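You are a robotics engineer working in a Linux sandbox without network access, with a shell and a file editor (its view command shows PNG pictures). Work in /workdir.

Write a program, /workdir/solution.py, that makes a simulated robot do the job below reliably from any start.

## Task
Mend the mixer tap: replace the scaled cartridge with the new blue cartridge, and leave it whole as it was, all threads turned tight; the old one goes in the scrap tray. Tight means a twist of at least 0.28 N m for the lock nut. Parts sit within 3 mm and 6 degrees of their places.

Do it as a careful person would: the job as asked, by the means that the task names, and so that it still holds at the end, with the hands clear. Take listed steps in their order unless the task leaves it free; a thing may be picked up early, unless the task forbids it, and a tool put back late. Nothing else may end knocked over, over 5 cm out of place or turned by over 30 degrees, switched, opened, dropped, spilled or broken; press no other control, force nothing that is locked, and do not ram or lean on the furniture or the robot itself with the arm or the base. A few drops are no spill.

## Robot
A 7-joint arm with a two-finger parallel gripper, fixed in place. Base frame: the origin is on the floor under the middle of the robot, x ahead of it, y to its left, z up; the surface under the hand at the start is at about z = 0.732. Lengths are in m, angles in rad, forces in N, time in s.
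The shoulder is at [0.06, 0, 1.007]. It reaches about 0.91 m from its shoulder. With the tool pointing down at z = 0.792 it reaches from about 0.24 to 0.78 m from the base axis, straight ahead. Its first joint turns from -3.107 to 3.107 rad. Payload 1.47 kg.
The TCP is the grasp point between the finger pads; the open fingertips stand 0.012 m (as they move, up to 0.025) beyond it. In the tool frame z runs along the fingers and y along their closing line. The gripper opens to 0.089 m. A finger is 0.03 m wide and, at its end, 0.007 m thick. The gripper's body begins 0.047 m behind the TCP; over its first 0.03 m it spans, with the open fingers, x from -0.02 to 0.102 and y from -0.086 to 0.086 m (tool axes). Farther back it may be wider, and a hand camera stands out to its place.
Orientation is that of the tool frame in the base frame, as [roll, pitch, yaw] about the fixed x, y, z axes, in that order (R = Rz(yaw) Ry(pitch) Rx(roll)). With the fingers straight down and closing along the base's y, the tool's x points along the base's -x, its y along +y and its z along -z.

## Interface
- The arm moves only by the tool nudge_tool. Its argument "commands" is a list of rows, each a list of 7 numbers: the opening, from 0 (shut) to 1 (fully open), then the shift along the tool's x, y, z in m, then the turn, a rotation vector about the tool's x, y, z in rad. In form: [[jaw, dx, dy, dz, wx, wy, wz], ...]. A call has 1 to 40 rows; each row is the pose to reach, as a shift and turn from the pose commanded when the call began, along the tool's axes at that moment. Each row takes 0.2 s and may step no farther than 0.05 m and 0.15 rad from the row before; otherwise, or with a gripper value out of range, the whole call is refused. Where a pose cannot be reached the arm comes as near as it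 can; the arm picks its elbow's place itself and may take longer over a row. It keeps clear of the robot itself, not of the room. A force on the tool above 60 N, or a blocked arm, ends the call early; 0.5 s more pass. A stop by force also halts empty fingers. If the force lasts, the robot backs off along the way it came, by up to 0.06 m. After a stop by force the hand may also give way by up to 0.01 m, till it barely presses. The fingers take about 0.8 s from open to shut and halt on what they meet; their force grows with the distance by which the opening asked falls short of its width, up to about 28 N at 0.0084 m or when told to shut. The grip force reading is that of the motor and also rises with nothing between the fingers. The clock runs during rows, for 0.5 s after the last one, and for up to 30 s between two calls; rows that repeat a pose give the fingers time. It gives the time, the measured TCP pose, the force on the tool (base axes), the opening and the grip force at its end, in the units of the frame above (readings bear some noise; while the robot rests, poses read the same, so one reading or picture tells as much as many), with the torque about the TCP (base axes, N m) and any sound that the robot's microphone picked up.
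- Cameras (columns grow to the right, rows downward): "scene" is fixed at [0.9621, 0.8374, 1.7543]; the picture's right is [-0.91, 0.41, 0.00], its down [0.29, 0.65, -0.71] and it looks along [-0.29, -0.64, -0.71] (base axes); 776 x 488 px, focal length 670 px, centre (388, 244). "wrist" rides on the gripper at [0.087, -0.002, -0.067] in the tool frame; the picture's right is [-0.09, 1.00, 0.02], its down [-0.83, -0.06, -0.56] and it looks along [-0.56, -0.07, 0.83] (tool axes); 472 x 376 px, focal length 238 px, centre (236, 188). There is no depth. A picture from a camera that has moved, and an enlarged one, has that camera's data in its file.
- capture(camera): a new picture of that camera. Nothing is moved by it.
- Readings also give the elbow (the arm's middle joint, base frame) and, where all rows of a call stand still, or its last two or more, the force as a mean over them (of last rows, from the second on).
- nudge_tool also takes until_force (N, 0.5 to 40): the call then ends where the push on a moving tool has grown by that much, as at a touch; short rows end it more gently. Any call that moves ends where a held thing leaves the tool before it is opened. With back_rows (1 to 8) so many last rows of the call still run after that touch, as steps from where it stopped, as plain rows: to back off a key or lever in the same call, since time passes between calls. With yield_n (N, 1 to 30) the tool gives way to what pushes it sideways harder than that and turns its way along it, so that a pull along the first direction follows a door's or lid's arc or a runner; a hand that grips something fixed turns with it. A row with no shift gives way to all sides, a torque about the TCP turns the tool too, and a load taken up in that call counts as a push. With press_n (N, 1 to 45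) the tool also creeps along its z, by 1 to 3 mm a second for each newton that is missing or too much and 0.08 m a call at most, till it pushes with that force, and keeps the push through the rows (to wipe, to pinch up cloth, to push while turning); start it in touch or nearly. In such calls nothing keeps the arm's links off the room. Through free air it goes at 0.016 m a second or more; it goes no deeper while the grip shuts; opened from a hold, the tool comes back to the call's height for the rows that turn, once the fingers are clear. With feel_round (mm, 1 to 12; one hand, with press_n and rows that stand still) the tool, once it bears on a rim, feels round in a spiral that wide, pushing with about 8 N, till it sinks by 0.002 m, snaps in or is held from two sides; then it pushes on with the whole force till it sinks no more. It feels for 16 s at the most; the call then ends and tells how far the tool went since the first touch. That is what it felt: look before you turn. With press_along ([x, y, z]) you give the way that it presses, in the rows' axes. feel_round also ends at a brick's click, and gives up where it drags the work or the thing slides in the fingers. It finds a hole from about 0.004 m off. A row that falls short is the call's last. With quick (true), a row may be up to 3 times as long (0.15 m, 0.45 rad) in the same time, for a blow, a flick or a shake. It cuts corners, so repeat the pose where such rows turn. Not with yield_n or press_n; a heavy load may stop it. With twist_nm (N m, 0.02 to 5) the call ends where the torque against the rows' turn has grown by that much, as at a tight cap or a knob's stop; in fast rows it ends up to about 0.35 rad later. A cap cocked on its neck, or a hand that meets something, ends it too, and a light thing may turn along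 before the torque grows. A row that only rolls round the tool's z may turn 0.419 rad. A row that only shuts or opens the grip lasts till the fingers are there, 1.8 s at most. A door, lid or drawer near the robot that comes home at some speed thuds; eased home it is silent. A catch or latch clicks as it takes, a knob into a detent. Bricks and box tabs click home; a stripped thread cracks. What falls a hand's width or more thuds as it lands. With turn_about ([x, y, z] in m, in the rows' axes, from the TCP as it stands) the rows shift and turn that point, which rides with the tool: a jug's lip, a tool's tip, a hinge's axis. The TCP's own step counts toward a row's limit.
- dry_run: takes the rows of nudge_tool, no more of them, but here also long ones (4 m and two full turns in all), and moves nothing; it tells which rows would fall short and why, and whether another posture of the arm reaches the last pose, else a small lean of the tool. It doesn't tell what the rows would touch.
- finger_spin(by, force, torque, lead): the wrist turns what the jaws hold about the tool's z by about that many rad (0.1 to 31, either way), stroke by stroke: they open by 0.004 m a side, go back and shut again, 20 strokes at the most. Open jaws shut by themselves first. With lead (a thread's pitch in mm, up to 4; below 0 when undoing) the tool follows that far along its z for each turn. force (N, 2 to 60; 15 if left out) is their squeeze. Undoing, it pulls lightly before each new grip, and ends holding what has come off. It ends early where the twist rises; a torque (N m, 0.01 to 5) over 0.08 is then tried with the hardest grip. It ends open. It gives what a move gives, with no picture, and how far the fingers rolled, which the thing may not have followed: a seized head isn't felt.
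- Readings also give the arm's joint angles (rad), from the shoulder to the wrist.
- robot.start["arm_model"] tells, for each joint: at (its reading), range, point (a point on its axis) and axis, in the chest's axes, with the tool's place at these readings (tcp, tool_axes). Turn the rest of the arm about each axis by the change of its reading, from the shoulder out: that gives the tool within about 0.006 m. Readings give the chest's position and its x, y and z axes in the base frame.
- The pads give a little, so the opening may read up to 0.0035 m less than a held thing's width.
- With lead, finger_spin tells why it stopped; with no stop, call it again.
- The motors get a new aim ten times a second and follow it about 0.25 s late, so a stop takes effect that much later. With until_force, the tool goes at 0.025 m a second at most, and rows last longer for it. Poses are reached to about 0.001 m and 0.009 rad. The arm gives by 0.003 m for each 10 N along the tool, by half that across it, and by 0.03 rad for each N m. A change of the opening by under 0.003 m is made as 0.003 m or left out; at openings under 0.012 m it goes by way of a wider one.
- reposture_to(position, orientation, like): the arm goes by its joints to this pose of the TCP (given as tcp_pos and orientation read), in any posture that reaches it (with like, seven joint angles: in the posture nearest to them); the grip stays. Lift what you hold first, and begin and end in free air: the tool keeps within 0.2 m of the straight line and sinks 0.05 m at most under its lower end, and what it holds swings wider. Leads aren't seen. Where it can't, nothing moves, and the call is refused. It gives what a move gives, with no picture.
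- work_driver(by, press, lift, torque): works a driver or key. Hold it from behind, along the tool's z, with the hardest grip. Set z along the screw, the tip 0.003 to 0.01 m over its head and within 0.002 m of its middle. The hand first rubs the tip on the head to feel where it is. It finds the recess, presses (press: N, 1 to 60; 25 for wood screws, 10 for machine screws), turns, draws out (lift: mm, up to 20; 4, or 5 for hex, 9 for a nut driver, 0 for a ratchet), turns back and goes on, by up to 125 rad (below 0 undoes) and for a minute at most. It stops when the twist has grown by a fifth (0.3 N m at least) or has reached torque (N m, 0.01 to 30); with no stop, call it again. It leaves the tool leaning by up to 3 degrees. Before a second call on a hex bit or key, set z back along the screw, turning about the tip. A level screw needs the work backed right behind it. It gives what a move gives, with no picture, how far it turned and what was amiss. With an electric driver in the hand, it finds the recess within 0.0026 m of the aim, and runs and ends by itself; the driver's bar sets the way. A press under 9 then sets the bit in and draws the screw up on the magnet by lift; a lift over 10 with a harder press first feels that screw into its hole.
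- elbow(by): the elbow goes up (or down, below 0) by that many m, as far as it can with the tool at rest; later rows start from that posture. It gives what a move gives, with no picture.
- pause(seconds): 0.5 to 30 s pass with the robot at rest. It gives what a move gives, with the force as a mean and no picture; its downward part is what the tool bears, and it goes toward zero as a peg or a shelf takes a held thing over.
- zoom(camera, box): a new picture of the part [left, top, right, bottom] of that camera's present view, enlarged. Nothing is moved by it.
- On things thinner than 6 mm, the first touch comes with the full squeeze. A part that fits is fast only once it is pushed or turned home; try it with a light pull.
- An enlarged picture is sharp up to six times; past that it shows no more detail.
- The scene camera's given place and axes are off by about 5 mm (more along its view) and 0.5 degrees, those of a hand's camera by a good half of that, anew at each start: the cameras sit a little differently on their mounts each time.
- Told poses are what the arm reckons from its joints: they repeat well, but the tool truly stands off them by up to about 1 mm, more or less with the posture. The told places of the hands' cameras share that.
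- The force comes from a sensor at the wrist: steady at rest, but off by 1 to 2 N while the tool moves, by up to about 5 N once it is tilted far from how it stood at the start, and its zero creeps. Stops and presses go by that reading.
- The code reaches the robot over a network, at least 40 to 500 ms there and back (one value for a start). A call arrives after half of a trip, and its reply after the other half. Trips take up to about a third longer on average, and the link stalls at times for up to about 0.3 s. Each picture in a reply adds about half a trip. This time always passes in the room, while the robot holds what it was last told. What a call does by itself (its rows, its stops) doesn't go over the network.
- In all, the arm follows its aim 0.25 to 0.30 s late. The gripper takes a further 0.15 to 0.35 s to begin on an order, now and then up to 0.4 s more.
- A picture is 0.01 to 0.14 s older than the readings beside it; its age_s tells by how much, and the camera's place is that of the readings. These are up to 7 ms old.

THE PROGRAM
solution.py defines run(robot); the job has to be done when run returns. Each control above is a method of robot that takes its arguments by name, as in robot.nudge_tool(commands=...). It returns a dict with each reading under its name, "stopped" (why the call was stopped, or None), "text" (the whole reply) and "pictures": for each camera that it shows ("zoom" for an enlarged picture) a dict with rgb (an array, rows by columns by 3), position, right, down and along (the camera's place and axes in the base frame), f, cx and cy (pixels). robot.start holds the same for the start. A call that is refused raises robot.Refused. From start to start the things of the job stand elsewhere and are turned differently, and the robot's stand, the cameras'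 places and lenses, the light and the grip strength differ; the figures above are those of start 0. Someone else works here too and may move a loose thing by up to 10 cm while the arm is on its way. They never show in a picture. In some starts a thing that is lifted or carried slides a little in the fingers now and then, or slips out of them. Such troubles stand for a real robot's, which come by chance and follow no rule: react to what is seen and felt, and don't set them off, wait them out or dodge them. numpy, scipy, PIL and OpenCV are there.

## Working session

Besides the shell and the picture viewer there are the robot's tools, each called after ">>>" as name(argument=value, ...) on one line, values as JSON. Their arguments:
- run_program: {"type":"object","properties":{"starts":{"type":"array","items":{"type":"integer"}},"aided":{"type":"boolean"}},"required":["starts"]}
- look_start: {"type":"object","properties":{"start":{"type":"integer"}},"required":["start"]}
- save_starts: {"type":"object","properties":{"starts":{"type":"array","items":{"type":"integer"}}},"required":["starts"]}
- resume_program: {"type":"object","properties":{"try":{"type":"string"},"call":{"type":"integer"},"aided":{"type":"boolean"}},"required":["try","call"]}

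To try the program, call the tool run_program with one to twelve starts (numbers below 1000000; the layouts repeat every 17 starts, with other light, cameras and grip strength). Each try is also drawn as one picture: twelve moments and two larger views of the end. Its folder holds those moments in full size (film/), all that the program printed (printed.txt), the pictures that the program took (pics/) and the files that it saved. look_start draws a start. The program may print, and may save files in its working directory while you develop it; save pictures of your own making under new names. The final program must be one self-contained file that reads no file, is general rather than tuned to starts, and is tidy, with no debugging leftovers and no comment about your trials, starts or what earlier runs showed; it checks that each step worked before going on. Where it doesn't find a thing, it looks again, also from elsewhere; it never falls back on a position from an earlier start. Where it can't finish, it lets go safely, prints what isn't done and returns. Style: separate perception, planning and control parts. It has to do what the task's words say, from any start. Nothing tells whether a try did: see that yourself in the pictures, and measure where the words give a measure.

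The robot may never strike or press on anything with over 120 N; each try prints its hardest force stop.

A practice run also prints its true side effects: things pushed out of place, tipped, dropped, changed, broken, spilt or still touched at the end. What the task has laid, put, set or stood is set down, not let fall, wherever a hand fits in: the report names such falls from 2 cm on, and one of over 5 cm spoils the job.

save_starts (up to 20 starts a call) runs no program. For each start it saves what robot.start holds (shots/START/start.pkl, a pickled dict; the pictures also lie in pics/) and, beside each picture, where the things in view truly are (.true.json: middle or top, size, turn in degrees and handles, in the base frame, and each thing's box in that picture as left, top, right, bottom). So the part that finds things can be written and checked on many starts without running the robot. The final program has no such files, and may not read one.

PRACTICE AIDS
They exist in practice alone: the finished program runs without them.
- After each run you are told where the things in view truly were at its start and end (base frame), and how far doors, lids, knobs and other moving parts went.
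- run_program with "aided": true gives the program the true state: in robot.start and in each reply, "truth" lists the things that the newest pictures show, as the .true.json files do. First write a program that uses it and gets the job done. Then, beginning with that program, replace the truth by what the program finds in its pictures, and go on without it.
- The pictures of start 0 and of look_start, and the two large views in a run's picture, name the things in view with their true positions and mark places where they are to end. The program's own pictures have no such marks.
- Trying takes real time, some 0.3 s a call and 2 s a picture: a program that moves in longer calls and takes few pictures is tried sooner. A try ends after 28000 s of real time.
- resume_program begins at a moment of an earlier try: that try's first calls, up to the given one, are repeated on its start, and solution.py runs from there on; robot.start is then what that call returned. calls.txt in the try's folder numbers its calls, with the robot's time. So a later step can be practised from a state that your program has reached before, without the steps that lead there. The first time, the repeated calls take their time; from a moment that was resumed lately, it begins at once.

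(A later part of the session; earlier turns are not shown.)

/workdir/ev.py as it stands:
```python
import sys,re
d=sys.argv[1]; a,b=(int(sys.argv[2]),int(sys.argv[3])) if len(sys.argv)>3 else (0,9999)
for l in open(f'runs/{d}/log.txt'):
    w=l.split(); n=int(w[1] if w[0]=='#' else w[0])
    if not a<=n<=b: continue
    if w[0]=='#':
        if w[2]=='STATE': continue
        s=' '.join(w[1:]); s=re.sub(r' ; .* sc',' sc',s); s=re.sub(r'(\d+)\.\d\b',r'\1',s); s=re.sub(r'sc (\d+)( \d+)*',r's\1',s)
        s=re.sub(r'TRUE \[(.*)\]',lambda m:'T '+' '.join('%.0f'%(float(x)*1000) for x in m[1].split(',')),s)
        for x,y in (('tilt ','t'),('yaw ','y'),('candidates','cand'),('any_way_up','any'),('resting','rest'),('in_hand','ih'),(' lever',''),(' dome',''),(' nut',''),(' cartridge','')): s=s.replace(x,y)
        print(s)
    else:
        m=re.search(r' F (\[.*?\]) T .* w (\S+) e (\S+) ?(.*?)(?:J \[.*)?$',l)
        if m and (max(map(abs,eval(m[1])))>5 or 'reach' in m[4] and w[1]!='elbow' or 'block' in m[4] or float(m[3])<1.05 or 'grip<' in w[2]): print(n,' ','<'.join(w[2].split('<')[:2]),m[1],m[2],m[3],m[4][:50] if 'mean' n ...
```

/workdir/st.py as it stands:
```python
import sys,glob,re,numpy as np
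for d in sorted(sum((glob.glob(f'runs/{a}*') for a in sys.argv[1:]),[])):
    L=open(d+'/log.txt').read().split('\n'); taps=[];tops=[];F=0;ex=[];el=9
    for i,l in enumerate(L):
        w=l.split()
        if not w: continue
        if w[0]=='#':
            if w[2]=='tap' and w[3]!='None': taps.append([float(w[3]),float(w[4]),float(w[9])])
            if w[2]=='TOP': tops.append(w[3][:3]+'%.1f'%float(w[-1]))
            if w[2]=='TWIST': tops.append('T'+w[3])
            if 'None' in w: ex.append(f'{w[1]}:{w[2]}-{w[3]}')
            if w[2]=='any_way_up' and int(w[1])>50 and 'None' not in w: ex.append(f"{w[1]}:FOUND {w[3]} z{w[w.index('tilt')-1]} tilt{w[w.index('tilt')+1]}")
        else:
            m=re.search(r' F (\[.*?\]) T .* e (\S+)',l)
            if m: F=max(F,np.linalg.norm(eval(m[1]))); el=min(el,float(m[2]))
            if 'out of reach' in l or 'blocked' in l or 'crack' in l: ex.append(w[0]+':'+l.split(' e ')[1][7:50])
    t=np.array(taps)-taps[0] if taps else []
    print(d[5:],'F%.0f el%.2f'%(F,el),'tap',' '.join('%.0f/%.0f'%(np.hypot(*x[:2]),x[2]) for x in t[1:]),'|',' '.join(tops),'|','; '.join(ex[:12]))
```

>>> run_program(starts=[320,321,322,323,324,326,327,328,329,330,331,332], aided=true)

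```text
start 320: the program ran to its end; ended at 881 s after 570 calls; force stops 0; side effects: none; picture: runs/043_start320/film.png
truly, at the start (base frame, m): blue cartridge middle [0.223, 0.634, 0.779], turned -7.0 degrees; cover dome middle [0.431, 0.461, 0.868], turned -121.0 degrees; tap lever middle [0.4, 0.479, 0.895], turned -121.0 degrees; scrap tray top [0.539, 0.305, 0.74], turned -34.0 degrees; mixer tap leaflet middle [0.245, 0.308, 0.859], turned 136.0 degrees
truly, at the end (base frame, m): cover dome middle [0.432, 0.462, 0.868], turned -124.0 degrees; tap lever middle [0.401, 0.48, 0.895], turned -120.0 degrees; scaled cartridge middle [0.537, 0.305, 0.783], turned 127.0 degrees; scrap tray top [0.539, 0.306, 0.74], turned -34.0 degrees; scrap tray middle [0.539, 0.306, 0.747], turned -34.0 degrees; mixer tap leaflet middle [0.245, 0.308, 0.859], turned 136.0 degrees; mixer tap middle [0.403, 0.479, 0.797], turned -121.0 degrees; green work board middle [0.433, 0.507, 0.731], turned 139.0 degrees
The tap is mended.

start 321: the program ran to its end; ended at 824 s after 516 calls; force stops 0; side effects: none; picture: runs/043_start321/film.png
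truly, at the start (base frame, m): blue cartridge middle [0.609, 0.339, 0.789], turned 94.0 degrees; cover dome middle [0.603, 0.093, 0.868], turned -166.0 degrees; tap lever middle [0.595, 0.124, 0.891], turned -166.0 degrees; scrap tray top [0.546, -0.115, 0.754], turned -81.0 degrees; mixer tap leaflet middle [0.37, 0.146, 0.873], turned 92.0 degrees; scrap tray middle [0.546, -0.115, 0.761], turned -81.0 degrees; mixer tap middle [0.596, 0.122, 0.804], turned -166.0 degrees
truly, at the end (base frame, m): cover dome middle [0.603, 0.093, 0.868], turned -166.0 degrees; tap lever middle [0.595, 0.124, 0.891], turned -165.0 degrees; scaled cartridge middle [0.545, -0.116, 0.793], turned 77.0 degrees; scrap tray top [0.546, -0.115, 0.754], turned -81.0 degrees; scrap tray middle [0.546, -0.115, 0.761], turned -81.0 degrees; mixer tap leaflet middle [0.37, 0.146, 0.873], turned 92.0 degrees; mixer tap middle [0.596, 0.121, 0.804], turned -166.0 degrees; green work board middle [0.631, 0.098, 0.745], turned 89.0 degrees
The tap is mended.

start 322: the program ran to its end; ended at 784 s after 529 calls; force stops 0; side effects: none; picture: runs/043_start322/film.png
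truly, at the start (base frame, m): blue cartridge middle [0.366, 0.657, 0.776], turned -77.0 degrees; cover dome middle [0.469, 0.497, 0.854], turned -139.0 degrees; tap lever middle [0.448, 0.521, 0.877], turned -139.0 degrees; scrap tray top [0.58, 0.294, 0.741], turned 27.0 degrees; mixer tap leaflet middle [0.313, 0.331, 0.86], turned 132.0 degrees; scrap tray middle [0.58, 0.294, 0.748], turned 27.0 degrees; mixer tap middle [0.45, 0.519, 0.791], turned -139.0 degrees
truly, at the end (base frame, m): cover dome middle [0.472, 0.499, 0.854], turned -138.0 degrees; tap lever middle [0.452, 0.523, 0.877], turned -139.0 degrees; scaled cartridge middle [0.58, 0.294, 0.779], turned 120.0 degrees; scrap tray top [0.581, 0.294, 0.741], turned 27.0 degrees; mixer tap leaflet middle [0.313, 0.331, 0.86], turned 132.0 degrees; scrap tray middle [0.581, 0.294, 0.748], turned 27.0 degrees; mixer tap middle [0.453, 0.521, 0.791], turned -138.0 degrees; green work board middle [0.495, 0.528, 0.732], turned 129.0 degrees
The tap is mended.

start 323: the program ran to its end; ended at 1048 s after 482 calls; force stops 0; side effects: none; picture: runs/043_start323/film.png
truly, at the start (base frame, m): blue cartridge middle [0.641, 0.292, 0.785], turned -80.0 degrees; cover dome middle [0.646, 0.092, 0.873], turned -165.0 degrees; tap lever middle [0.637, 0.126, 0.899], turned -165.0 degrees; scrap tray top [0.588, -0.082, 0.746], turned 64.0 degrees; mixer tap leaflet middle [0.377, 0.151, 0.865], turned 91.0 degrees
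truly, at the end (base frame, m): cover dome middle [0.649, 0.092, 0.873], turned -164.0 degrees; tap lever middle [0.64, 0.126, 0.899], turned -164.0 degrees; scaled cartridge middle [0.588, -0.082, 0.788], turned 86.0 degrees; scrap tray top [0.588, -0.082, 0.746], turned 64.0 degrees; scrap tray middle [0.588, -0.082, 0.752], turned 64.0 degrees; mixer tap leaflet middle [0.377, 0.151, 0.865], turned 91.0 degrees; mixer tap middle [0.64, 0.123, 0.802], turned -164.0 degrees; green work board middle [0.647, 0.132, 0.737], turned 89.0 degrees
The tap is mended.

start 324: the program ran to its end; ended at 731 s after 511 calls; force stops 0; side effects: none; picture: runs/043_start324/film.png
truly, at the start (base frame, m): blue cartridge middle [0.234, 0.689, 0.78], turned -26.0 degrees; cover dome middle [0.372, 0.545, 0.861], turned -129.0 degrees; tap lever middle [0.346, 0.565, 0.885], turned -129.0 degrees; scrap tray top [0.476, 0.398, 0.745], turned 138.0 degrees; mixer tap leaflet middle [0.219, 0.372, 0.863], turned 143.0 degrees; scrap tray middle [0.476, 0.398, 0.752], turned 138.0 degrees
truly, at the end (base frame, m): cover dome middle [0.374, 0.548, 0.861], turned -140.0 degrees; tap lever middle [0.349, 0.568, 0.885], turned -128.0 degrees; scaled cartridge middle [0.477, 0.4, 0.784], turned 133.0 degrees; scrap tray top [0.477, 0.4, 0.745], turned 138.0 degrees; mixer tap leaflet middle [0.219, 0.372, 0.863], turned 143.0 degrees; scrap tray middle [0.477, 0.4, 0.752], turned 138.0 degrees; mixer tap middle [0.35, 0.567, 0.796], turned -129.0 degrees; green work board middle [0.36, 0.594, 0.736], turned 143.0 degrees
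The tap is mended.

start 326: the program ran to its end; ended at 726 s after 490 calls; force stops 0; side effects: none; picture: runs/043_start326/film.png
truly, at the start (base frame, m): blue cartridge middle [0.601, 0.42, 0.78], turned 77.0 degrees; cover dome middle [0.592, 0.123, 0.868], turned 175.0 degrees; tap lever middle [0.595, 0.158, 0.894], turned 175.0 degrees; scrap tray top [0.625, -0.054, 0.741], turned -34.0 degrees; mixer tap leaflet middle [0.366, 0.104, 0.86], turned 102.0 degrees
truly, at the end (base frame, m): cover dome middle [0.592, 0.123, 0.868], turned 175.0 degrees; tap lever middle [0.595, 0.158, 0.894], turned 174.0 degrees; scaled cartridge middle [0.626, -0.054, 0.784], turned 84.0 degrees; scrap tray top [0.625, -0.054, 0.741], turned -34.0 degrees; scrap tray middle [0.625, -0.054, 0.748], turned -34.0 degrees; mixer tap leaflet middle [0.366, 0.104, 0.86], turned 102.0 degrees; mixer tap middle [0.595, 0.156, 0.797], turned 174.0 degrees; green work board middle [0.627, 0.166, 0.732], turned 103.0 degrees
The tap is mended.

start 327: the program ran to its end; ended at 987 s after 570 calls; force stops 0; side effects: none; picture: runs/043_start327/film.png
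truly, at the start (base frame, m): blue cartridge middle [0.291, 0.612, 0.785], turned 106.0 degrees; cover dome middle [0.446, 0.447, 0.864], turned -147.0 degrees; tap lever middle [0.429, 0.473, 0.887], turned -147.0 degrees; scrap tray top [0.545, 0.249, 0.751], turned -84.0 degrees; scrap tray middle [0.545, 0.249, 0.757], turned -84.0 degrees; mixer tap leaflet middle [0.206, 0.385, 0.87], turned 124.0 degrees; mixer tap middle [0.43, 0.472, 0.8], turned -147.0 degrees
truly, at the end (base frame, m): cover dome middle [0.448, 0.445, 0.864], turned -147.0 degrees; tap lever middle [0.431, 0.472, 0.887], turned -147.0 degrees; scaled cartridge middle [0.545, 0.249, 0.789], turned 117.0 degrees; scrap tray top [0.545, 0.25, 0.751], turned -84.0 degrees; scrap tray middle [0.545, 0.25, 0.757], turned -84.0 degrees; mixer tap middle [0.432, 0.47, 0.8], turned -147.0 degrees; mixer tap leaflet middle [0.206, 0.385, 0.87], turned 124.0 degrees; green work board middle [0.472, 0.467, 0.742], turned 124.0 degrees
283 mishap: the nut is not where it was 
The tap is mended.

start 328: the program ran to its end; ended at 1074 s after 544 calls; force stops 0; side effects: none; picture: runs/043_start328/film.png
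truly, at the start (base frame, m): blue cartridge middle [0.448, 0.565, 0.786], turned 48.0 degrees; cover dome middle [0.622, 0.349, 0.873], turned -167.0 degrees; tap lever middle [0.614, 0.383, 0.899], turned -167.0 degrees; scrap tray top [0.67, 0.197, 0.748], turned -58.0 degrees; mixer tap leaflet middle [0.403, 0.24, 0.866], turned 122.0 degrees
truly, at the end (base frame, m): cover dome middle [0.624, 0.349, 0.873], turned -165.0 degrees; tap lever middle [0.616, 0.383, 0.899], turned -167.0 degrees; scaled cartridge middle [0.671, 0.197, 0.79], turned 107.0 degrees; scrap tray top [0.671, 0.197, 0.748], turned -58.0 degrees; mixer tap leaflet middle [0.403, 0.24, 0.866], turned 122.0 degrees; scrap tray middle [0.671, 0.197, 0.755], turned -58.0 degrees; mixer tap middle [0.616, 0.381, 0.803], turned -166.0 degrees; green work board middle [0.616, 0.399, 0.739], turned 123.0 degrees
468 mishap: the lever is not where it was 
The tap is mended.

start 329: the program ran to its end; ended at 779 s after 517 calls; force stops 0; side effects: none; picture: runs/043_start329/film.png
truly, at the start (base frame, m): blue cartridge middle [0.235, 0.718, 0.783], turned 178.0 degrees; cover dome middle [0.366, 0.542, 0.865], turned -131.0 degrees; tap lever middle [0.341, 0.564, 0.889], turned -131.0 degrees; scrap tray top [0.515, 0.435, 0.747], turned -110.0 degrees; mixer tap leaflet middle [0.29, 0.307, 0.866], turned 146.0 degrees; mixer tap middle [0.343, 0.562, 0.799], turned -131.0 degrees; green work board middle [0.38, 0.581, 0.739], turned 146.0 degrees
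truly, at the end (base frame, m): cover dome middle [0.367, 0.544, 0.865], turned -132.0 degrees; tap lever middle [0.342, 0.566, 0.889], turned -131.0 degrees; scaled cartridge middle [0.515, 0.436, 0.787], turned 134.0 degrees; scrap tray top [0.515, 0.435, 0.747], turned -110.0 degrees; mixer tap leaflet middle [0.29, 0.307, 0.866], turned 146.0 degrees; scrap tray middle [0.515, 0.435, 0.754], turned -110.0 degrees; mixer tap middle [0.344, 0.564, 0.799], turned -131.0 degrees; green work board middle [0.381, 0.581, 0.739], turned 146.0 degrees
The tap is mended.

start 330: the program ran to its end; ended at 880 s after 502 calls; force stops 0; side effects: none; picture: runs/043_start330/film.png
truly, at the start (base frame, m): blue cartridge middle [0.044, 0.658, 0.79], turned -124.0 degrees; cover dome middle [0.34, 0.57, 0.874], turned -128.0 degrees; tap lever middle [0.314, 0.591, 0.899], turned -128.0 degrees; scrap tray top [0.441, 0.428, 0.752], turned 29.0 degrees
truly, at the end (base frame, m): cover dome middle [0.343, 0.574, 0.874], turned -128.0 degrees; tap lever middle [0.316, 0.595, 0.899], turned -127.0 degrees; scaled cartridge middle [0.442, 0.429, 0.793], turned 134.0 degrees; scrap tray top [0.441, 0.429, 0.752], turned 29.0 degrees; scrap tray middle [0.441, 0.429, 0.759], turned 29.0 degrees; mixer tap leaflet middle [0.164, 0.379, 0.871], turned 146.0 degrees; mixer tap middle [0.318, 0.593, 0.806], turned -127.0 degrees; green work board middle [0.317, 0.614, 0.744], turned 147.0 degrees
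The tap is mended.

start 331: the program ran to its end; ended at 889 s after 645 calls; force stops 0; side effects: tap body was pushed out of place; picture: runs/043_start331/film.png
truly, at the start (base frame, m): blue cartridge middle [0.442, 0.524, 0.788], turned 47.0 degrees; cover dome middle [0.521, 0.357, 0.871], turned -134.0 degrees; tap lever middle [0.497, 0.38, 0.896], turned -134.0 degrees; scrap tray top [0.619, 0.142, 0.751], turned -33.0 degrees; mixer tap leaflet middle [0.281, 0.274, 0.869], turned 123.0 degrees; mixer tap middle [0.499, 0.378, 0.804], turned -134.0 degrees; green work board middle [0.542, 0.382, 0.742], turned 123.0 degrees
truly, at the end (base frame, m): cover dome middle [0.559, 0.321, 0.871], turned -157.0 degrees; tap lever middle [0.547, 0.352, 0.896], turned -158.0 degrees; scaled cartridge middle [0.618, 0.142, 0.791], turned 104.0 degrees; scrap tray top [0.619, 0.142, 0.751], turned -33.0 degrees; scrap tray middle [0.619, 0.142, 0.758], turned -33.0 degrees; mixer tap middle [0.548, 0.349, 0.804], turned -158.0 degrees; mixer tap leaflet middle [0.281, 0.274, 0.869], turned 123.0 degrees; green work board middle [0.542, 0.382, 0.742], turned 123.0 degrees
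482 mishap: nothing was felt where a part should be 
561 mishap: the lever is not where it was 
578 mishap: the fingers did not get round the lever 
The tap is mended.

start 332: the program ran to its end; ended at 788 s after 507 calls; force stops 0; side effects: none; picture: runs/043_start332/film.png
truly, at the start (base frame, m): blue cartridge middle [0.237, 0.704, 0.782], turned 172.0 degrees; cover dome middle [0.424, 0.499, 0.864], turned -148.0 degrees; tap lever middle [0.406, 0.527, 0.889], turned -148.0 degrees; scrap tray top [0.527, 0.37, 0.746], turned 100.0 degrees; mixer tap leaflet middle [0.243, 0.327, 0.865], turned 139.0 degrees; scrap tray middle [0.527, 0.37, 0.752], turned 100.0 degrees; mixer tap middle [0.407, 0.525, 0.798], turned -148.0 degrees
truly, at the end (base frame, m): cover dome middle [0.426, 0.502, 0.864], turned -148.0 degrees; tap lever middle [0.408, 0.53, 0.889], turned -147.0 degrees; scaled cartridge middle [0.526, 0.371, 0.786], turned 128.0 degrees; scrap tray top [0.527, 0.371, 0.746], turned 100.0 degrees; scrap tray middle [0.527, 0.371, 0.752], turned 100.0 degrees; mixer tap leaflet middle [0.243, 0.327, 0.865], turned 139.0 degrees; mixer tap middle [0.409, 0.528, 0.798], turned -147.0 degrees; green work board middle [0.41, 0.547, 0.737], turned 137.0 degrees
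The tap is mended.
```

```bash
cd /workdir && python3 st.py 043 && wc -l src/*.py
```

```text
043_start320 F48 el1.11 tap 1/-0 1/-0 1/0 1/-0 1/0 1/0 2/0 2/-0 1/0 2/0 2/0 | new6.0 new6.0 new6.1 new0.1 T0.61 nut0.3 dom0.7 dom-0.4 lev1.1 lev-0.1 | 11:out of reach, approached as far as the arm 
043_start321 F41 el1.13 tap 0/0 0/0 0/0 0/0 1/-0 1/0 1/0 1/0 1/0 1/0 1/-0 | new4.2 new0.1 T0.5 nut0.5 dom-0.1 lev1.2 lev0.1 | 12:ut of reach, approached as far as the arm c
043_start322 F25 el1.12 tap 0/0 1/-0 1/-0 1/-0 4/1 5/1 5/0 5/0 5/1 5/1 5/1 | new1.5 new0.3 T0.49 nut0.5 dom-0.2 lev-0.1 | 11:ut of reach, approached as far as the arm c
043_start323 F22 el1.14 tap 0/0 0/0 0/0 1/-0 2/1 3/1 3/1 3/0 3/1 3/1 3/1 | new3.9 new-0.3 T0.58 nut0.4 dom-0.4 lev0.1 | 13:out of reach, approached as far as the arm 
043_start324 F36 el1.13 tap 0/0 0/0 0/0 1/0 3/0 3/1 3/1 3/0 4/0 4/0 4/0 | new6.4 new0.3 T0.5 nut0.6 dom0.7 dom-0.3 lev1.0 lev0.2 | 11:ut of reach, approached as far as the arm c
043_start326 F24 el1.10 tap 0/-0 0/-0 0/-0 1/-0 1/-0 1/-0 1/-0 1/-0 0/-0 0/-0 1/-0 | new7.4 new-0.2 T0.65 nut0.6 dom-0.2 lev-0.0 | 12:ut of reach, approached as far as the arm c
043_start327 F36 el1.16 tap 0/0 1/-0 1/-0 1/0 1/0 4/0 3/-18 3/-1 3/-0 3/-1 3/-1 3/-0 | new-0.3 new-0.1 T0.35 nut0.4 dom-0.2 lev1.1 lev-0.1 | 11:out of reach, approached as far as the arm ; 283:resting-nut; 293:FOUND nut z746.8 tilt3.7
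043_start328 F26 el1.12 tap 0/0 1/0 0/-1 1/-0 1/-1 2/0 2/-0 1/0 2/-0 2/-0 2/0 | new8.7 new0.3 T0.53 nut0.7 dom1.1 dom-0.4 lev1.2 lev0.2 | 12:ut of reach, approached as far as the arm c; 468:resting-lever; 477:FOUND lever z744.3 tilt0.3
043_start329 F31 el1.14 tap 0/0 0/0 0/0 0/-0 2/0 2/-0 2/-0 2/1 2/0 2/0 2/0 | new5.0 new-0.4 T0.56 nut0.5 dom-0.1 lev1.2 lev0.1 | 12:out of reach, approached as far as the arm 
043_start330 F23 el1.13 tap 0/0 0/0 0/-0 0/0 4/1 4/0 5/1 5/1 5/1 5/1 5/1 | new-0.0 new0.1 T0.53 nut0.7 dom-0.2 lev-0.1 | 11:out of reach, approached as far as the arm 
043_start331 F49 el1.13 tap 0/-0 0/-0 1/0 1/0 0/0 0/0 1/-0 1/-0 52/-23 52/-25 52/-24 52/-24 52/-24 52/-24 | new3.7 new-0.2 T0.49 nut0.7 dom1.0 dom1.0 dom1.6 dom1.0 dom1.0 dom-0.2 lev1.2 lev0.2 | 12:ut of reach, approached as far as the arm c; 486:tap-None; 561:resting-lever; 570:FOUND lever z747.6 tilt0.4
043_start332 F43 el1.13 tap 0/-0 0/0 0/-0 1/0 3/0 3/1 4/1 3/0 4/1 3/1 4/1 | new2.2 new1.3 new1.2 new0.2 T0.49 nut0.8 dom0.3 lev0.1 | 11:out of reach, approached as far as the arm ; 343:stopped in row 2: the arm was blocked; the 
    88 src/a_base.py
   131 src/a_parts.py
   140 src/b_dots.py
   146 src/b_find.py
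   165 src/b_fit.py
   114 src/b_map.py
   249 src/c_plan.py
   257 src/d_arm.py
    58 src/d_hand.py
   475 src/e_job.py
   178 src/e_scout.py
    69 src/x_aided.py
    51 src/x_collect.py
    70 src/x_dev.py
    40 src/x_drop.py
     6 src/x_p.py
    12 src/x_t.py
     4 src/z_run.py
  2253 total
```

```bash
cd /workdir && python3 ev.py 043_start331 380 600 | cut -c1-220
```

```text
385 TOP 0.7061
388 tap 520 356 747 t0 y136 s57
388 approach [105. 0. 0.]
392 rest 528 222 747 t0 y138 s74 T 528 223 758 t0
395 rest 527 222 746 t0 y138 s81 T 528 223 758 t0
397 rest 528 222 746 t0 y138 s77 T 528 223 758 t0
398   set_opening<grip [-0.5, -0.7, 0.0] 0.0488 1.2439  
402 ih 0 -0 26 t179 y-7 s70 T 528 223 932 t0
404 tap 520 356 747 t0 y136 s59
406 ih 0 -0 25 t179 y-7 s73 T 522 357 932 t0
410 ih 0 -0 25 t179 y-7 s76 T 521 357 895 t0
411 CONTACT [0.1349 0.0223 0.6395] 0.2107
413   slide<push_on [-1.4, -1.9, 8.4] 0.0488 1.242  
414   slide<push_on [-2.2, -1.7, 12.1] 0.0488 1.2429  
415   slide<push_on [-0.7, -1.3, 15.6] 0.0484 1.244  
416   slide<push_on [0.1, -0.5, 16.8] 0.0484 1.244  
417   slide<push_on [-2.5, -1.8, 22.3] 0.0484 1.244  
420 ih 0 -0 25 t179 y-7 s62 T 521 357 873 t0
429 TOP 1.0188
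432   slide<press_home [-2.5, -0.7, 8.9] 0.0 1.2461  
433   slide<press_home [-1.8, -1.1, 12.8] 0.0 1.2469  
434   slide<press_home [-0.9, -0.2, 15.6] 0.0 1.247  
435   slide<press_home [-2.3, -0.6, 19.2] 0.0 1.247  
436   slide<press_home [-2.4, -1.5, 23.1] 0.0 1.2481  
437   slide<press_home [-1.6, -1.4, 26.2] 0.0 1.2481  
438   slide<press_home [-2.1, -0.9, 30.1] 0.0 1.249  
439   slide<press_home [-2.3, -2.4, 34.1] 0.0 1.249  
440   slide<press_home [-2.2, -0.4, 37.5] 0.0 1.2501  
441   slide<press_home [-2.2, -2.0, 41.5] 0.0 1.2499  
442   slide<press_home [-1.6, -1.8, 44.9] 0.0 1.2509  
443   slide<press_home [-2.0, -1.0, 47.5] 0.0 1.251  
450 TOP 1.0188
451   feel_top<press_home [-5.5, 7.3, 6.2] 0.0 1.249  
452   set_opening<touch [-4.9, 7.3, 6.2] 0.0 1.249  
453   close_in<touch [-3.5, 7.8, 2.8] 0.0 1.249  
456 TOP 1.6188
459   slide<press_home [-1.9, -2.0, 7.4] 0.0 1.2491  
460   slide<press_home [-3.7, -3.9, 11.8] 0.0 1.2491  
461   slide<press_home [-3.3, -3.5, 15.0] 0.0 1.2501  
462   slide<press_home [-3.3, -4.5, 19.5] 0.0 1.2499  
463   slide<press_home [-1.3, -2.6, 22.3] 0.0 1.2511  
464   slide<press_home [-2.9, -3.5, 25.6] 0.0 1.2511  
465   slide<press_home [-2.2, -3.3, 29.1] 0.0 1.252  
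466   slide<press_home [-4.4, -5.0, 33.5] 0.0 1.252  
467   slide<press_home [-2.3, -2.5, 36.3] 0.0 1.2532  
468   slide<press_home [-2.4, -3.8, 40.3] 0.0 1.2541  
469   slide<press_home [-2.1, -3.5, 43.8] 0.0 1.254  
470   slide<press_home [-4.3, -5.0, 48.1] 0.0 1.2539  
477 TOP 1.0188
482 MISHAP nothing was felt where a part should be
486 tap None s15
489 tap 558 319 747 t0 y112 s44
491 tap 558 320 747 t0 y111 s63
496   set_opening<grip [-0.1, -0.4, -0.9] 0.0492 1.2371  
498 ih 0 -0 25 t179 y-0 s67 T 559 320 877 t0
508 ih 0 -0 25 t179 y-0 s74 T 557 319 932 t0
510 tap 558 320 747 t0 y112 s57
512 ih 0 -0 25 t179 y-0 s72 T 559 319 932 t0
516 ih 0 -0 25 t179 y-0 s74 T 558 321 894 t0
517 CONTACT [0.1175 0.5788 0.7483] 0.3449
519   slide<push_on [-1.1, -1.9, 7.7] 0.0492 1.2381  
520   slide<push_on [-0.4, -1.8, 11.2] 0.0492 1.2389  
521   slide<push_on [-2.6, -3.2, 15.5] 0.0492 1.2389  
522   slide<push_on [0.2, -0.8, 17.1] 0.0492 1.2402  
523   slide<push_on [-0.4, -1.1, 19.0] 0.0492 1.2391  
526 ih 0 -0 22 t179 y-0 s65 T 559 321 872 t1
535 TOP 1.0188
538   slide<press_home [-0.7, -1.4, 8.1] 0.0 1.2381  
539   slide<press_home [-1.7, -1.3, 11.8] 0.0 1.2388  
540   slide<press_home [-1.2, -1.1, 15.2] 0.0 1.2389  
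541   slide<press_home [-2.2, -1.5, 18.7] 0.0 1.2391  
542   slide<press_home [-0.6, -1.0, 21.4] 0.0 1.2399  
543   slide<press_home [-2.2, -2.5, 25.7] 0.0 1.2401  
544   slide<press_home [-1.5, -1.8, 29.3] 0.0 1.241  
545   slide<press_home [-1.1, -1.7, 32.3] 0.0 1.241  
546   slide<press_home [-1.8, -1.5, 36.1] 0.0 1.242  
547   slide<press_home [-2.0, -2.4, 39.9] 0.0 1.2419  
548   slide<press_home [-0.7, -1.5, 43.2] 0.0 1.2431 heard: snap 
555 TOP -0.1812
558 tap 558 320 747 t0 y112 s52
558 approach [-67. -10. 0.]
561 rest None s7 T 654 248 760 t0
561 MISHAP the is not where it was
566 cand 623 261 744 t8 y-31 s57 T 654 248 760 t0
570 any 624 264 747 t0 y-31 s65 T 654 248 760 t0
570 approach [-57. 0. 0.]
573 rest 625 264 747 t0 y-31 s79 T 654 248 760 t0
576 rest 625 264 747 t0 y-31 s74 T 654 248 760 t0
578 rest 625 265 746 t0 y-31 s77 T 654 248 760 t0
578 MISHAP the fingers did not get round the
580 approach [-85. 0. 0.]
583 rest 624 264 746 t0 y-31 s80 T 654 248 760 t0
586 rest 625 265 746 t0 y-31 s78 T 654 248 760 t0
588 rest 625 264 746 t0 y-31 s75 T 654 248 760 t0
589   set_opening<grip [-0.6, -1.0, -0.5] 0.0432 1.1849  
594 ih 0 -0 28 t179 y-28 s66 T 654 247 933 t0
596 tap 559 320 747 t0 y112 s30
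598 ih 0 -0 28 t179 y-28 s68 T 547 351 934 t0
```

```bash
cd /workdir && cat src/a_base.py src/a_parts.py src/c_plan.py
```

```text
"""Replace the cartridge of a mixer tap and put the tap together again.

Parts of the program: geometry, perception, planning, control, and the job.
"""
import math
from contextlib import suppress
from dataclasses import dataclass
from itertools import product

import cv2
import numpy as np
from scipy import ndimage, optimize
from scipy.spatial.transform import Rotation

# ----------------------------------------------------------------------------
# Geometry
# ----------------------------------------------------------------------------

LEVEL, UP = np.eye(3)[:2], np.eye(3)[2]
SHOULDER = np.array([0.06, 0.0, 1.007])
FULL_OPENING = 0.089
ROUGH_TABLE_Z = 0.732


class Failure(Exception):
    """The job cannot be finished."""


class Mishap(Exception):
    """A step went wrong in a way that another attempt may put right."""


def unit(v):
    return v / np.linalg.norm(v, axis=-1, keepdims=True)


def wrap(angle, period=2 * math.pi):
    return (angle + period / 2) % period - period / 2


def heading(angle):
    return np.array([math.cos(angle), math.sin(angle), 0.0])


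def turn(rotvec):
    return Rotation.from_rotvec(rotvec).as_matrix()


def turn_between(first, second):
    """Rotation vector (base axes) that takes one orientation to the other."""
    return Rotation.from_matrix(second @ first.T).as_rotvec()


def at_height(point, z):
    return np.array([point[0], point[1], z])


def apart(first, second):
    """The level distance between two points."""
    return math.hypot(first[0] - second[0], first[1] - second[1])


def azimuth(point):
    return math.atan2(point[1] - SHOULDER[1], point[0] - SHOULDER[0])


def radius(point):
    return apart(point, SHOULDER)


def polar(r, angle, z):
    return at_height(SHOULDER + r * heading(angle), z)


def facing(point, yaw):
    """The same yaw, counted from the outward heading at a point as the wrist turns."""
    return azimuth(point) + wrap(yaw - azimuth(point))


def tool_axes(yaw, lean=0.0):
    """Tool pointing down with its x towards yaw; lean tips the fingers that way."""
    c, s = math.cos(yaw), math.sin(yaw)
    return np.array([[c, s, 0], [s, -c, 0], [0, 0, -1.0]]) @ turn([0, lean, 0])


def finger_length(opening):
    """How far the fingertips stand beyond the TCP."""
    return math.sqrt(0.055 ** 2 - ((opening - 0.017) / 2) ** 2) - 0.0297


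@dataclass
class Pose:
    """A place and axes. For a part: the middle of its underside, z up, x along a handle."""
    position: np.ndarray
    axes: np.ndarray

    @staticmethod
    def upright(position, yaw=0.0):
        return Pose(np.array(position, float), turn(yaw * UP))

    @property
    def yaw(self):
        return math.atan2(self.axes[1, 0], self.axes[0, 0])

    @property
    def tilt(self):
        return math.acos(np.clip(self.axes[2, 2], -1, 1))

    def apply(self, points):
        return self.position + np.asarray(points) @ self.axes.T

    def __mul__(self, other):
        return Pose(self.apply(other.position), self.axes @ other.axes)

    def inverse(self):
        return Pose(-self.axes.T @ self.position, self.axes.T)

    def shifted(self, shift):
        return Pose(self.position + shift, self.axes)


# ----------------------------------------------------------------------------
# The tap's make. Sizes are nominal; the scale of the tap at hand is measured.
# ----------------------------------------------------------------------------

DOT_RADIUS, DOT_GAP = 0.0018, 0.02512
HUB_TOP, RIM, SPOUT_TOP, PLATE_TOP = 0.168, 0.120, 0.089, 0.022
PITCH = 0.0015
BOARD_THICKNESS = 0.010
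TRAY_RADIUS, TRAY_HEIGHT, TRAY_FLOOR, TRAY_AREA = 0.068, 0.021, 0.004, 0.004

# Half sections, anticlockwise: radius (mm), height (mm), shows as an edge, has lobes.
BODY_PROFILE = [(25.8, 110, 0, 0), (25.8, 120, 1, 0), (20.2, 120, 1, 0), (20.2, 110, 0, 0)]
LEVER_PROFILE = [(0, 16, 0, 0), (5.4, 16, 0, 0), (5.4, 1.3, 1, 0), (6.6, 0, 1, 0), (23, 0.4, 1, 0),
                 (23, 21, 1, 0), (20.4, 23.9, 1, 0), (0, 23.9, 0, 0)]
DOME_PROFILE = [(26, 0, 1, 0), (26, 16, 1, 0), (24, 20, 0, 0), (20, 22, 0, 0), (9.3, 22, 1, 0),
                (9.1, 16.5, 1, 0), (22, 16, 0, 0), (24, 0, 1, 0)]
NUT_PROFILE = [(17.5, 0, 0, 0), (18.3, 1.6, 1, 0), (20, 6.1, 0, 0), (20.2, 19, 1, 1),
               (19.2, 20, 0, 1), (12.8, 20, 1, 1), (12.9, 1.6, 1, 0), (14.4, 0, 0, 0)]
CARTRIDGE_PROFILE = [(0, 0, 0, 0), (17, 0, 0, 0), (18.3, 2.2, 1, 0), (18.3, 8.1, 1, 0),
                     (18.3, 39.1, 1, 0), (12.7, 40.2, 1, 0), (12.65, 58.4, 1, 0),
                     (11.5, 59.5, 1, 0), (7.2, 59.4, 1, 0), (7.3, 68.7, 1, 0), (5.1, 69, 0, 0),
                     (5.1, 84.3, 0, 0), (4.2, 85.4, 1, 0), (0, 85.4, 0, 0)]

# Pairs of straight edges (m): start and run of the line between them, and half their distance.
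PLATE_EDGES = (-0.055, 0, PLATE_TOP), (0.11, 0, 0), 0.0625
HANDLE_EDGES = (0.026, 0, 0.014), (0.03, 0, 0.0018), 0.0086


@dataclass(eq=False)
class Part:
    name: str
    profile: list
    radius: float           # of its widest round
    height: float
    grip_width: float
    grip_height: float      # of the fingertips over its foot
    seat: float             # height of its foot over the board when it is in place
    entry: float            # the same, just before it meets the tap
    handle: float = 0.0     # its length from the axis
    pose: Pose = None       # None while it is in the hand
    seated: bool = True     # it is in its place in the tap
    astray: bool = False    # it has to be looked for
    turned: float = 0.0     # its yaw on the tap

    def middle(self, pose):
        return pose.apply(self.height / 2 * UP)

    def hull(self, pose):
        """Points that enclose the part at a pose; the end of a handle comes last."""
        points = [self.radius * heading(k * math.tau / 8) + z * UP
                  for z in (0, self.height) for k in range(8)]
        if self.handle:
            points += [[x * self.handle, y, self.height] for x in (0.5, 0.75, 1) for y in (-0.01, 0.01)]
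        return pose.apply(points)


class Bench:
    """What is known of the things on the table."""

    def __init__(self, tap, scale, ground):
        self.tap, self.scale, self.ground, self.tray = tap, scale, ground, None
        self.first_yaw = tap.yaw
        table = [("lever", LEVER_PROFILE, 0.023, 0.024, 0.046, 0.004, 0.144, 0.166, 0.094),
                 ("dome", DOME_PROFILE, 0.026, 0.022, 0.052, 0.003, 0.120, 0.145),
                 ("nut", NUT_PROFILE, 0.0208, 0.020, 0.041, 0.009, 0.114, 0.141),
                 ("old cartridge", CARTRIDGE_PROFILE, 0.0183, 0.0855, 0.025, 0.043, 0.075, 0.125),
                 ("new cartridge", CARTRIDGE_PROFILE, 0.0183, 0.0855, 0.025, 0.043, 0.075, 0.125)]
        self.parts = [Part(name, profile, *(scale * size for size in sizes))
                      for name, profile, *sizes in table]
        self.lever, self.dome, self.nut, self.old, self.new = self.parts
        self.new.seated, self.new.astray = False, True
        self.place_tap(tap)

    def place_tap(self, pose):
        self.tap = pose
        for part in self.stack():
            part.pose = self.seat(part)

    def seat(self, part):
        return self.tap * Pose.upright(part.seat * UP, part.turned)

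    def stack(self):
        return [part for part in self.parts if part.seated]

    def level(self, height):
        """The point on the tap's axis at a nominal height over the board."""
        return self.tap.position + height * self.scale * UP

    def on_tap(self, pose):
        return apart(pose.position, self.tap.position) < 0.012

    def lowest(self, part, pose):
        """The height of a part's lowest point at a pose."""
        section = np.array(part.profile)[:, :2] * self.scale / 1000
        return pose.position[2] + (section @ [-math.sin(pose.tilt), math.cos(pose.tilt)]).min()

    def others(self, part):
        return [p for p in self.parts if p is not part and p.pose is not None]


# ----------------------------------------------------------------------------
# Planning
# ----------------------------------------------------------------------------

UPPER_ARM, FOREARM, ARM_RADIUS = 0.298, 0.351, 0.056
EASY_REACH, FULL_REACH = 0.618, 0.64    # of the wrist, from the shoulder
LEAST_LEAN, MOST_LEAN = -0.73, 1.08     # of a hand near the ground
EASY_LEAN = 0.45                        # of a hand on its way
FINGER_GAP = 0.018                      # the opening beyond a part's width, coming and going
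CLUTTER_HEIGHT = 0.26


def hand_points(opening):
    """Points on the outside of the fingers, the gripper's body and the camera (tool frame)."""
    fingers = [[x, side * (opening / 2 + out), z] for x in (-0.015, 0, 0.015) for side in (-1, 1)
               for out, z in ((0, 0.024), (0.007, 0.024), (0.014, 0.008), (0.02, -0.012),
                              (0.036, -0.03), (0.042, -0.047))]
    camera = [[x, y, -0.047] for x in (0.045, 0.075, 0.104) for y in (-0.03, 0, 0.03)]
    body = [at_height(0.05 * heading(angle), z)
            for angle in np.radians(np.arange(0, 360, 45)) for z in (-0.077, -0.12, -0.17)]
    return np.array(fingers + camera + body)


def wrist_place(tcp, along):
    """The place of the wrist joint, for a tool that points along a direction."""
    flange = tcp - 0.247 * along
    out = flange - SHOULDER
    return flange - 0.076 * unit(out - np.sum(out * along, -1, keepdims=True) * along)


def forearm_points(wrist):
    """The middles of balls that fill the cranked forearm, with the elbow raised."""
    span, way = np.linalg.norm(wrist - SHOULDER, axis=-1, keepdims=True), unit(wrist - SHOULDER)
    ahead = np.minimum((span ** 2 + UPPER_ARM ** 2 - FOREARM ** 2) / (2 * span), UPPER_ARM)
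    above = unit(UP - way * way[..., 2:])
    elbow = SHOULDER + ahead * way + np.sqrt(UPPER_ARM ** 2 - ahead ** 2) * above
    spine = [elbow, *np.linspace(elbow + 0.07 * above + 0.035 * way, wrist, 7)[1:]]
    return np.stack([point + aside * np.cross(way, above) for point in spine for aside in (-0.03, 0.03)], -2)


def within_reach(tcp, axes):
    """The point itself, or the nearest one towards the shoulder that the arm reaches."""
    while np.linalg.norm(wrist_place(tcp, axes[:, 2]) - SHOULDER) > FULL_REACH and radius(tcp) > 0.3:
        tcp = tcp - 0.002 * heading(azimuth(tcp))
    return tcp


def upright_lean(in_hand):
    """The lean of the hand at which a part so held is upright."""
    return math.atan2(in_hand.axes[0, 2], -in_hand.axes[2, 2])


def quarter_turns(in_hand, margin=0.0):
    """By how many right angles a part so held is still tipped when it is set down."""
    return next(count for count in (0, 1, -1, 2, -2)
                if LEAST_LEAN + margin < upright_lean(in_hand) + count * math.pi / 2 < MOST_LEAN - margin)


def footing(part, in_hand):
    """The point that a part so held will rest on, with z the way up then (tool frame)."""
    count = quarter_turns(in_hand)
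    axes = turn([0, -count * math.pi / 2, 0]) @ in_hand.axes
    return Pose(part.middle(in_hand) - (part.radius if count % 2 else part.height / 2) * axes[:, 2], axes)


def holding_pose(part, in_hand, spot, yaw):
    """The tool's pose, near a yaw, that stands a part so held on a spot."""
    foot, axes = footing(part, in_hand), tool_axes(yaw)
    axis = axes @ foot.axes[:, 2]
    axes = turn(np.cross(axis, UP) / np.sinc(math.acos(np.clip(axis[2], 0, 1)) / math.pi)) @ axes
    return Pose(spot - axes @ foot.position, axes)


def laying_path(part, in_hand):
    """How to lay an upturned lever over on its handle's end, so that it turns in the fingers.

    Gives the lever's last pose and the tool's poses, with the handle's end at the origin.
    """
    upright = upright_lean(in_hand)
    last = np.clip(upright, -EASY_LEAN, 0.7)
    first, tools = last + (upright - last) / 3, []
    for share in np.linspace(0, 1, 7):
        pose = Pose(np.zeros(3), tool_axes(0, first + share * (upright - first)) @ in_hand.axes)
        hull = part.hull(pose)
        pose = pose.shifted(-at_height(hull[-1], hull[:, 2].min()))
        axes = tool_axes(0, first + share * (last - first))
        tools.append(Pose(part.middle(pose) - axes @ part.middle(in_hand), axes))
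    return pose, tools


def possible_grips(part, pose):
    """Yaw, lean and sideways roll of the tool for gripping a part, and how awkward each is."""
    outward, axis = azimuth(pose.position), pose.axes[:, 2]
    if part.handle:
        rolls = (0, -0.17, 0.17)
        yaws = [(pose.yaw + back * math.pi + aside, 0.012 * back + 0.06 * abs(aside))
                for back in (0, 1) for aside in (0, -0.5, 0.5)]
    elif math.sin(pose.tilt) > 0.2:
        rolls = (0, -0.2, 0.2, -0.38, 0.38) if abs(axis[2]) < 0.5 else (0, -0.17, 0.17)
        yaws = [(math.atan2(axis[1], axis[0]) + back * math.pi, 0.0) for back in (0, 1)]
    else:
        rolls = (0,)
        yaws = [(outward + offset, 0.0) for offset in np.radians(np.arange(-135, 136, 15))]
    for (yaw, awkwardness), lean, roll in product(yaws, np.radians(np.arange(-40, 61, 5)), rolls):
        offset = wrap(yaw - outward)
        if abs(offset) < 2.8:
            yield (outward + offset, lean, roll,
                   awkwardness + 0.002 * abs(offset) + 0.02 * abs(lean) + 0.12 * abs(roll))


class Planner:
    """Chooses spots and tool poses that keep the arm clear of all else."""

    def __init__(self, bench):
        self.bench, ground, tap = bench, bench.ground, bench.tap
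        known = (ground.near_line(tap.apply([-0.02, 0, 0]), tap.apply([0.06, 0, 0]), 0.10)
                 | ground.near_line(bench.tray, bench.tray, TRAY_RADIUS + 0.015)
                 | ground.near_line(bench.new.pose.position, bench.new.pose.position, 0.05))
        self.from_unknown = ground.distance_from(~ground.bare & ~known)
        self.from_board = ground.distance_from(ground.on_board > 0)

    def obstacles(self, part):
        """All but a part, as upright blocks: (top's middle, yaw, half sizes, rounding)."""
        bench, tap, scale = self.bench, self.bench.tap, self.bench.scale
        yield bench.level(RIM), 0.0, (0, 0), 0.026 * scale
        for ahead, top, half in ((0.061, SPOUT_TOP, (0.061, 0.014)), (0.022, PLATE_TOP, (0.08, 0.0625))):
            yield tap.apply(scale * np.array([ahead, 0, top])), tap.yaw, scale * np.array(half), 0.0
        yield bench.tray + (TRAY_HEIGHT - TRAY_FLOOR) * UP, 0.0, (0, 0), TRAY_RADIUS
        if part is not bench.old:
            yield bench.tray + bench.old.height * UP, 0.0, (0, 0), bench.old.radius
        for other in bench.others(part):
            foot, head = other.pose.position, other.pose.apply(other.height * UP)
            top = other.hull(other.pose)[:, 2].max()
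            yield (at_height((foot + head) / 2, top), math.atan2(*(head - foot)[1::-1]),
                   (apart(foot, head) / 2, 0), other.radius)
            if other.handle:
                half = other.handle / 2
                yield at_height(other.pose.apply([half, 0, 0]), top), other.pose.yaw, (half, 0.01), 0.0

    def clearance(self, points, part):
        """How far each point lies from everything but a part.

        Wherever no bare ground was seen, something tall may stand that leans away from the board.
        """
        ground, height = self.bench.ground, points[..., 2] - self.bench.tap.position[2]
        room = np.max([ground.read(self.from_unknown, points), height - CLUTTER_HEIGHT,
                       0.54 * height - np.maximum(ground.read(self.from_board, points) - 0.025, 0)], 0)
        for top, yaw, half, rounding in self.obstacles(part):
            local = (points - top) @ turn(yaw * UP)
            beside = np.linalg.norm(np.maximum(np.abs(local[..., :2]) - half, 0), axis=-1)
            room = np.minimum(room, np.maximum(beside - rounding, local[..., 2]))
        return room

    def reaches(self, tcp, along, span, part):
        """Whether the arm gets the tool there with its forearm clear and its wrist not bent back."""
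        wrist = wrist_place(tcp, along)
        forearm = forearm_points(wrist)
        bend = np.cross(unit(forearm[..., -1, :] - forearm[..., -3, :]), along)
        return ((np.linalg.norm(wrist - SHOULDER, axis=-1) < span)
                & (np.sum(bend * unit(np.cross(UP, wrist - SHOULDER)), -1) > -0.3)
                & (self.clearance(forearm, part).min(-1) > ARM_RADIUS))

    def free_spot(self, part, pose, tools):
        """A level place with room for a part's pose and the tool's, given about the origin."""
        bench, ground = self.bench, self.bench.ground
        cells = ground.cells[::3, ::3].reshape(-1, 2)
        spots = np.c_[cells, np.full(len(cells), ground.board_z - BOARD_THICKNESS)]
        distance, out = (np.linalg.norm(cells - point[:2], axis=1) for point in (bench.tap.position, SHOULDER))
        keep = (distance < 0.55) & (out > 0.42) & (self.clearance(spots, part) > part.radius)
        spots, distance, out = spots[keep], distance[keep], out[keep]
        foot = 1.1 * part.hull(pose) * [1, 1, 0]
        hand = hand_points(2 * part.radius + FINGER_GAP + 0.006)
        outside = np.vstack([foot] + [tool.apply(hand) for tool in tools])
        way = np.linspace(bench.level(PLATE_TOP + 0.01), spots + (PLATE_TOP + 0.02) * UP, 20, axis=1)
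        over_things = distance * (self.clearance(way, part) < 0.008).mean(1)
        comfort = (0.012 * ground.read(ground.on_board, spots) - 0.06 * distance - 0.1 * over_things
                   - 0.08 * np.maximum(out - 0.62, 0))
        outward = np.arctan2(*(spots - SHOULDER).T[1::-1])
        best_score, best = -np.inf, None
        for offset in np.radians(np.arange(-135, 136, 22.5)) if len(spots) else ():
            if any(abs(wrap(offset + tool.yaw)) > 2.4 for tool in tools):
                continue
            swing = turn((outward + offset)[:, None] * UP).transpose(0, 2, 1)
            kept = np.flatnonzero(np.all([self.reaches(spots + tool.position @ swing, tool.axes[:, 2] @ swing,
                                                       EASY_REACH - 0.01, part) for tool in tools], 0))
            if not len(kept):
                continue
            places, swing = spots[kept, None], swing[kept]
            room = np.minimum(self.clearance(places + outside @ swing, part).min(1),
                              3 * abs(ground.read(self.from_board, places + foot @ swing)).min(1) - 0.02)
            score = (np.minimum(room, 0.028) + comfort[kept] - 0.001 * abs(offset)
                     - 0.1 * part.handle * abs(math.cos(offset)))
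            score[room < 0.005] = -np.inf
            if score.max() > best_score:
                best_score, best = score.max(), (spots[kept[score.argmax()]], offset)
        if best is None:
            raise Failure(f"there is no free spot for the {part.name}")
        spot, offset = best
        return at_height(spot, ground.support(spot)), azimuth(spot) + offset

    def regrip_spot(self, part, pose, tools):
        """A free spot, if possible with room for the next grip, which rights a tipped part."""
        yaw, lean = pose.yaw if part.handle else 0.0, 0.0
        if pose.tilt > 2.3:
            lean = 0.97
        elif pose.tilt > 0.8:
            yaw, lean = math.atan2(pose.axes[1, 2], pose.axes[0, 2]), -0.62
        axes = tool_axes(yaw, lean)
        with suppress(Failure):
            return self.free_spot(part, pose, tools + [Pose(self.grip_point(part, pose, axes), axes)])
        return self.free_spot(part, pose, tools)

    def parking_spot(self, part, in_hand):
        """A spot for a held part, and the tool's yaw there."""
        tool = holding_pose(part, in_hand, np.zeros(3), 0.0)
        return self.regrip_spot(part, tool * in_hand, [tool])

    def grip_point(self, part, pose, axes):
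        """Where the TCP goes to grip a part with the tool so turned."""
        bench, along, axis = self.bench, axes[:, 2], pose.axes[:, 2]
        askew = np.linalg.norm(np.cross(along, axis))
        tips = pose.apply((part.grip_height + 0.013 * askew + 0.008) * UP)
        tips += (0.008 if axis[2] > -0.5 else 0.014) * along
        floor = max(bench.lowest(part, pose), bench.level(RIM)[2] if bench.on_tap(pose) else -np.inf)
        tips[2] = max(tips[2], floor + 0.003 + 0.014 * abs(axes[2, 0]) + (part.grip_width / 2 + 0.016) * abs(axes[2, 1]))
        return tips - finger_length(part.grip_width) * along

    def approach(self, part, pose, shunned=()):
        """The tool's yaw, lean and axes for gripping a part at a pose, unlike any shunned axes."""
        hand = hand_points(2 * part.radius + FINGER_GAP)
        best_score, best = -np.inf, None
        for yaw, lean, roll, awkwardness in possible_grips(part, pose):
            axes = tool_axes(yaw, lean) @ turn([roll, 0, 0])
            tool = Pose(self.grip_point(part, pose, axes), axes)
            room = self.clearance(tool.apply(hand), part).min()
            if room < -0.015:
                continue
            score = (min(room, 0.02) + 3 * min(room, 0.004) - awkwardness
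                     - 0.03 * np.linalg.norm(axes[:, 2] + pose.axes[:, 2])
                     - (0, 0.03, 0.06, 0.045)[quarter_turns(tool.inverse() * pose, 0.1)]
                     - 0.02 * sum(np.abs(np.diag(old.T @ axes)).min() > 0.92 for old in shunned))
            for span, strain in ((EASY_REACH, 0.0), (FULL_REACH, 0.03)):
                if score - strain > best_score and self.reaches(tool.position, axes[:, 2], span, part):
                    best_score, best = score - strain, (yaw, lean, axes)
        if best is None:
            raise Failure(f"the place of the {part.name} is out of reach")
        return best
```

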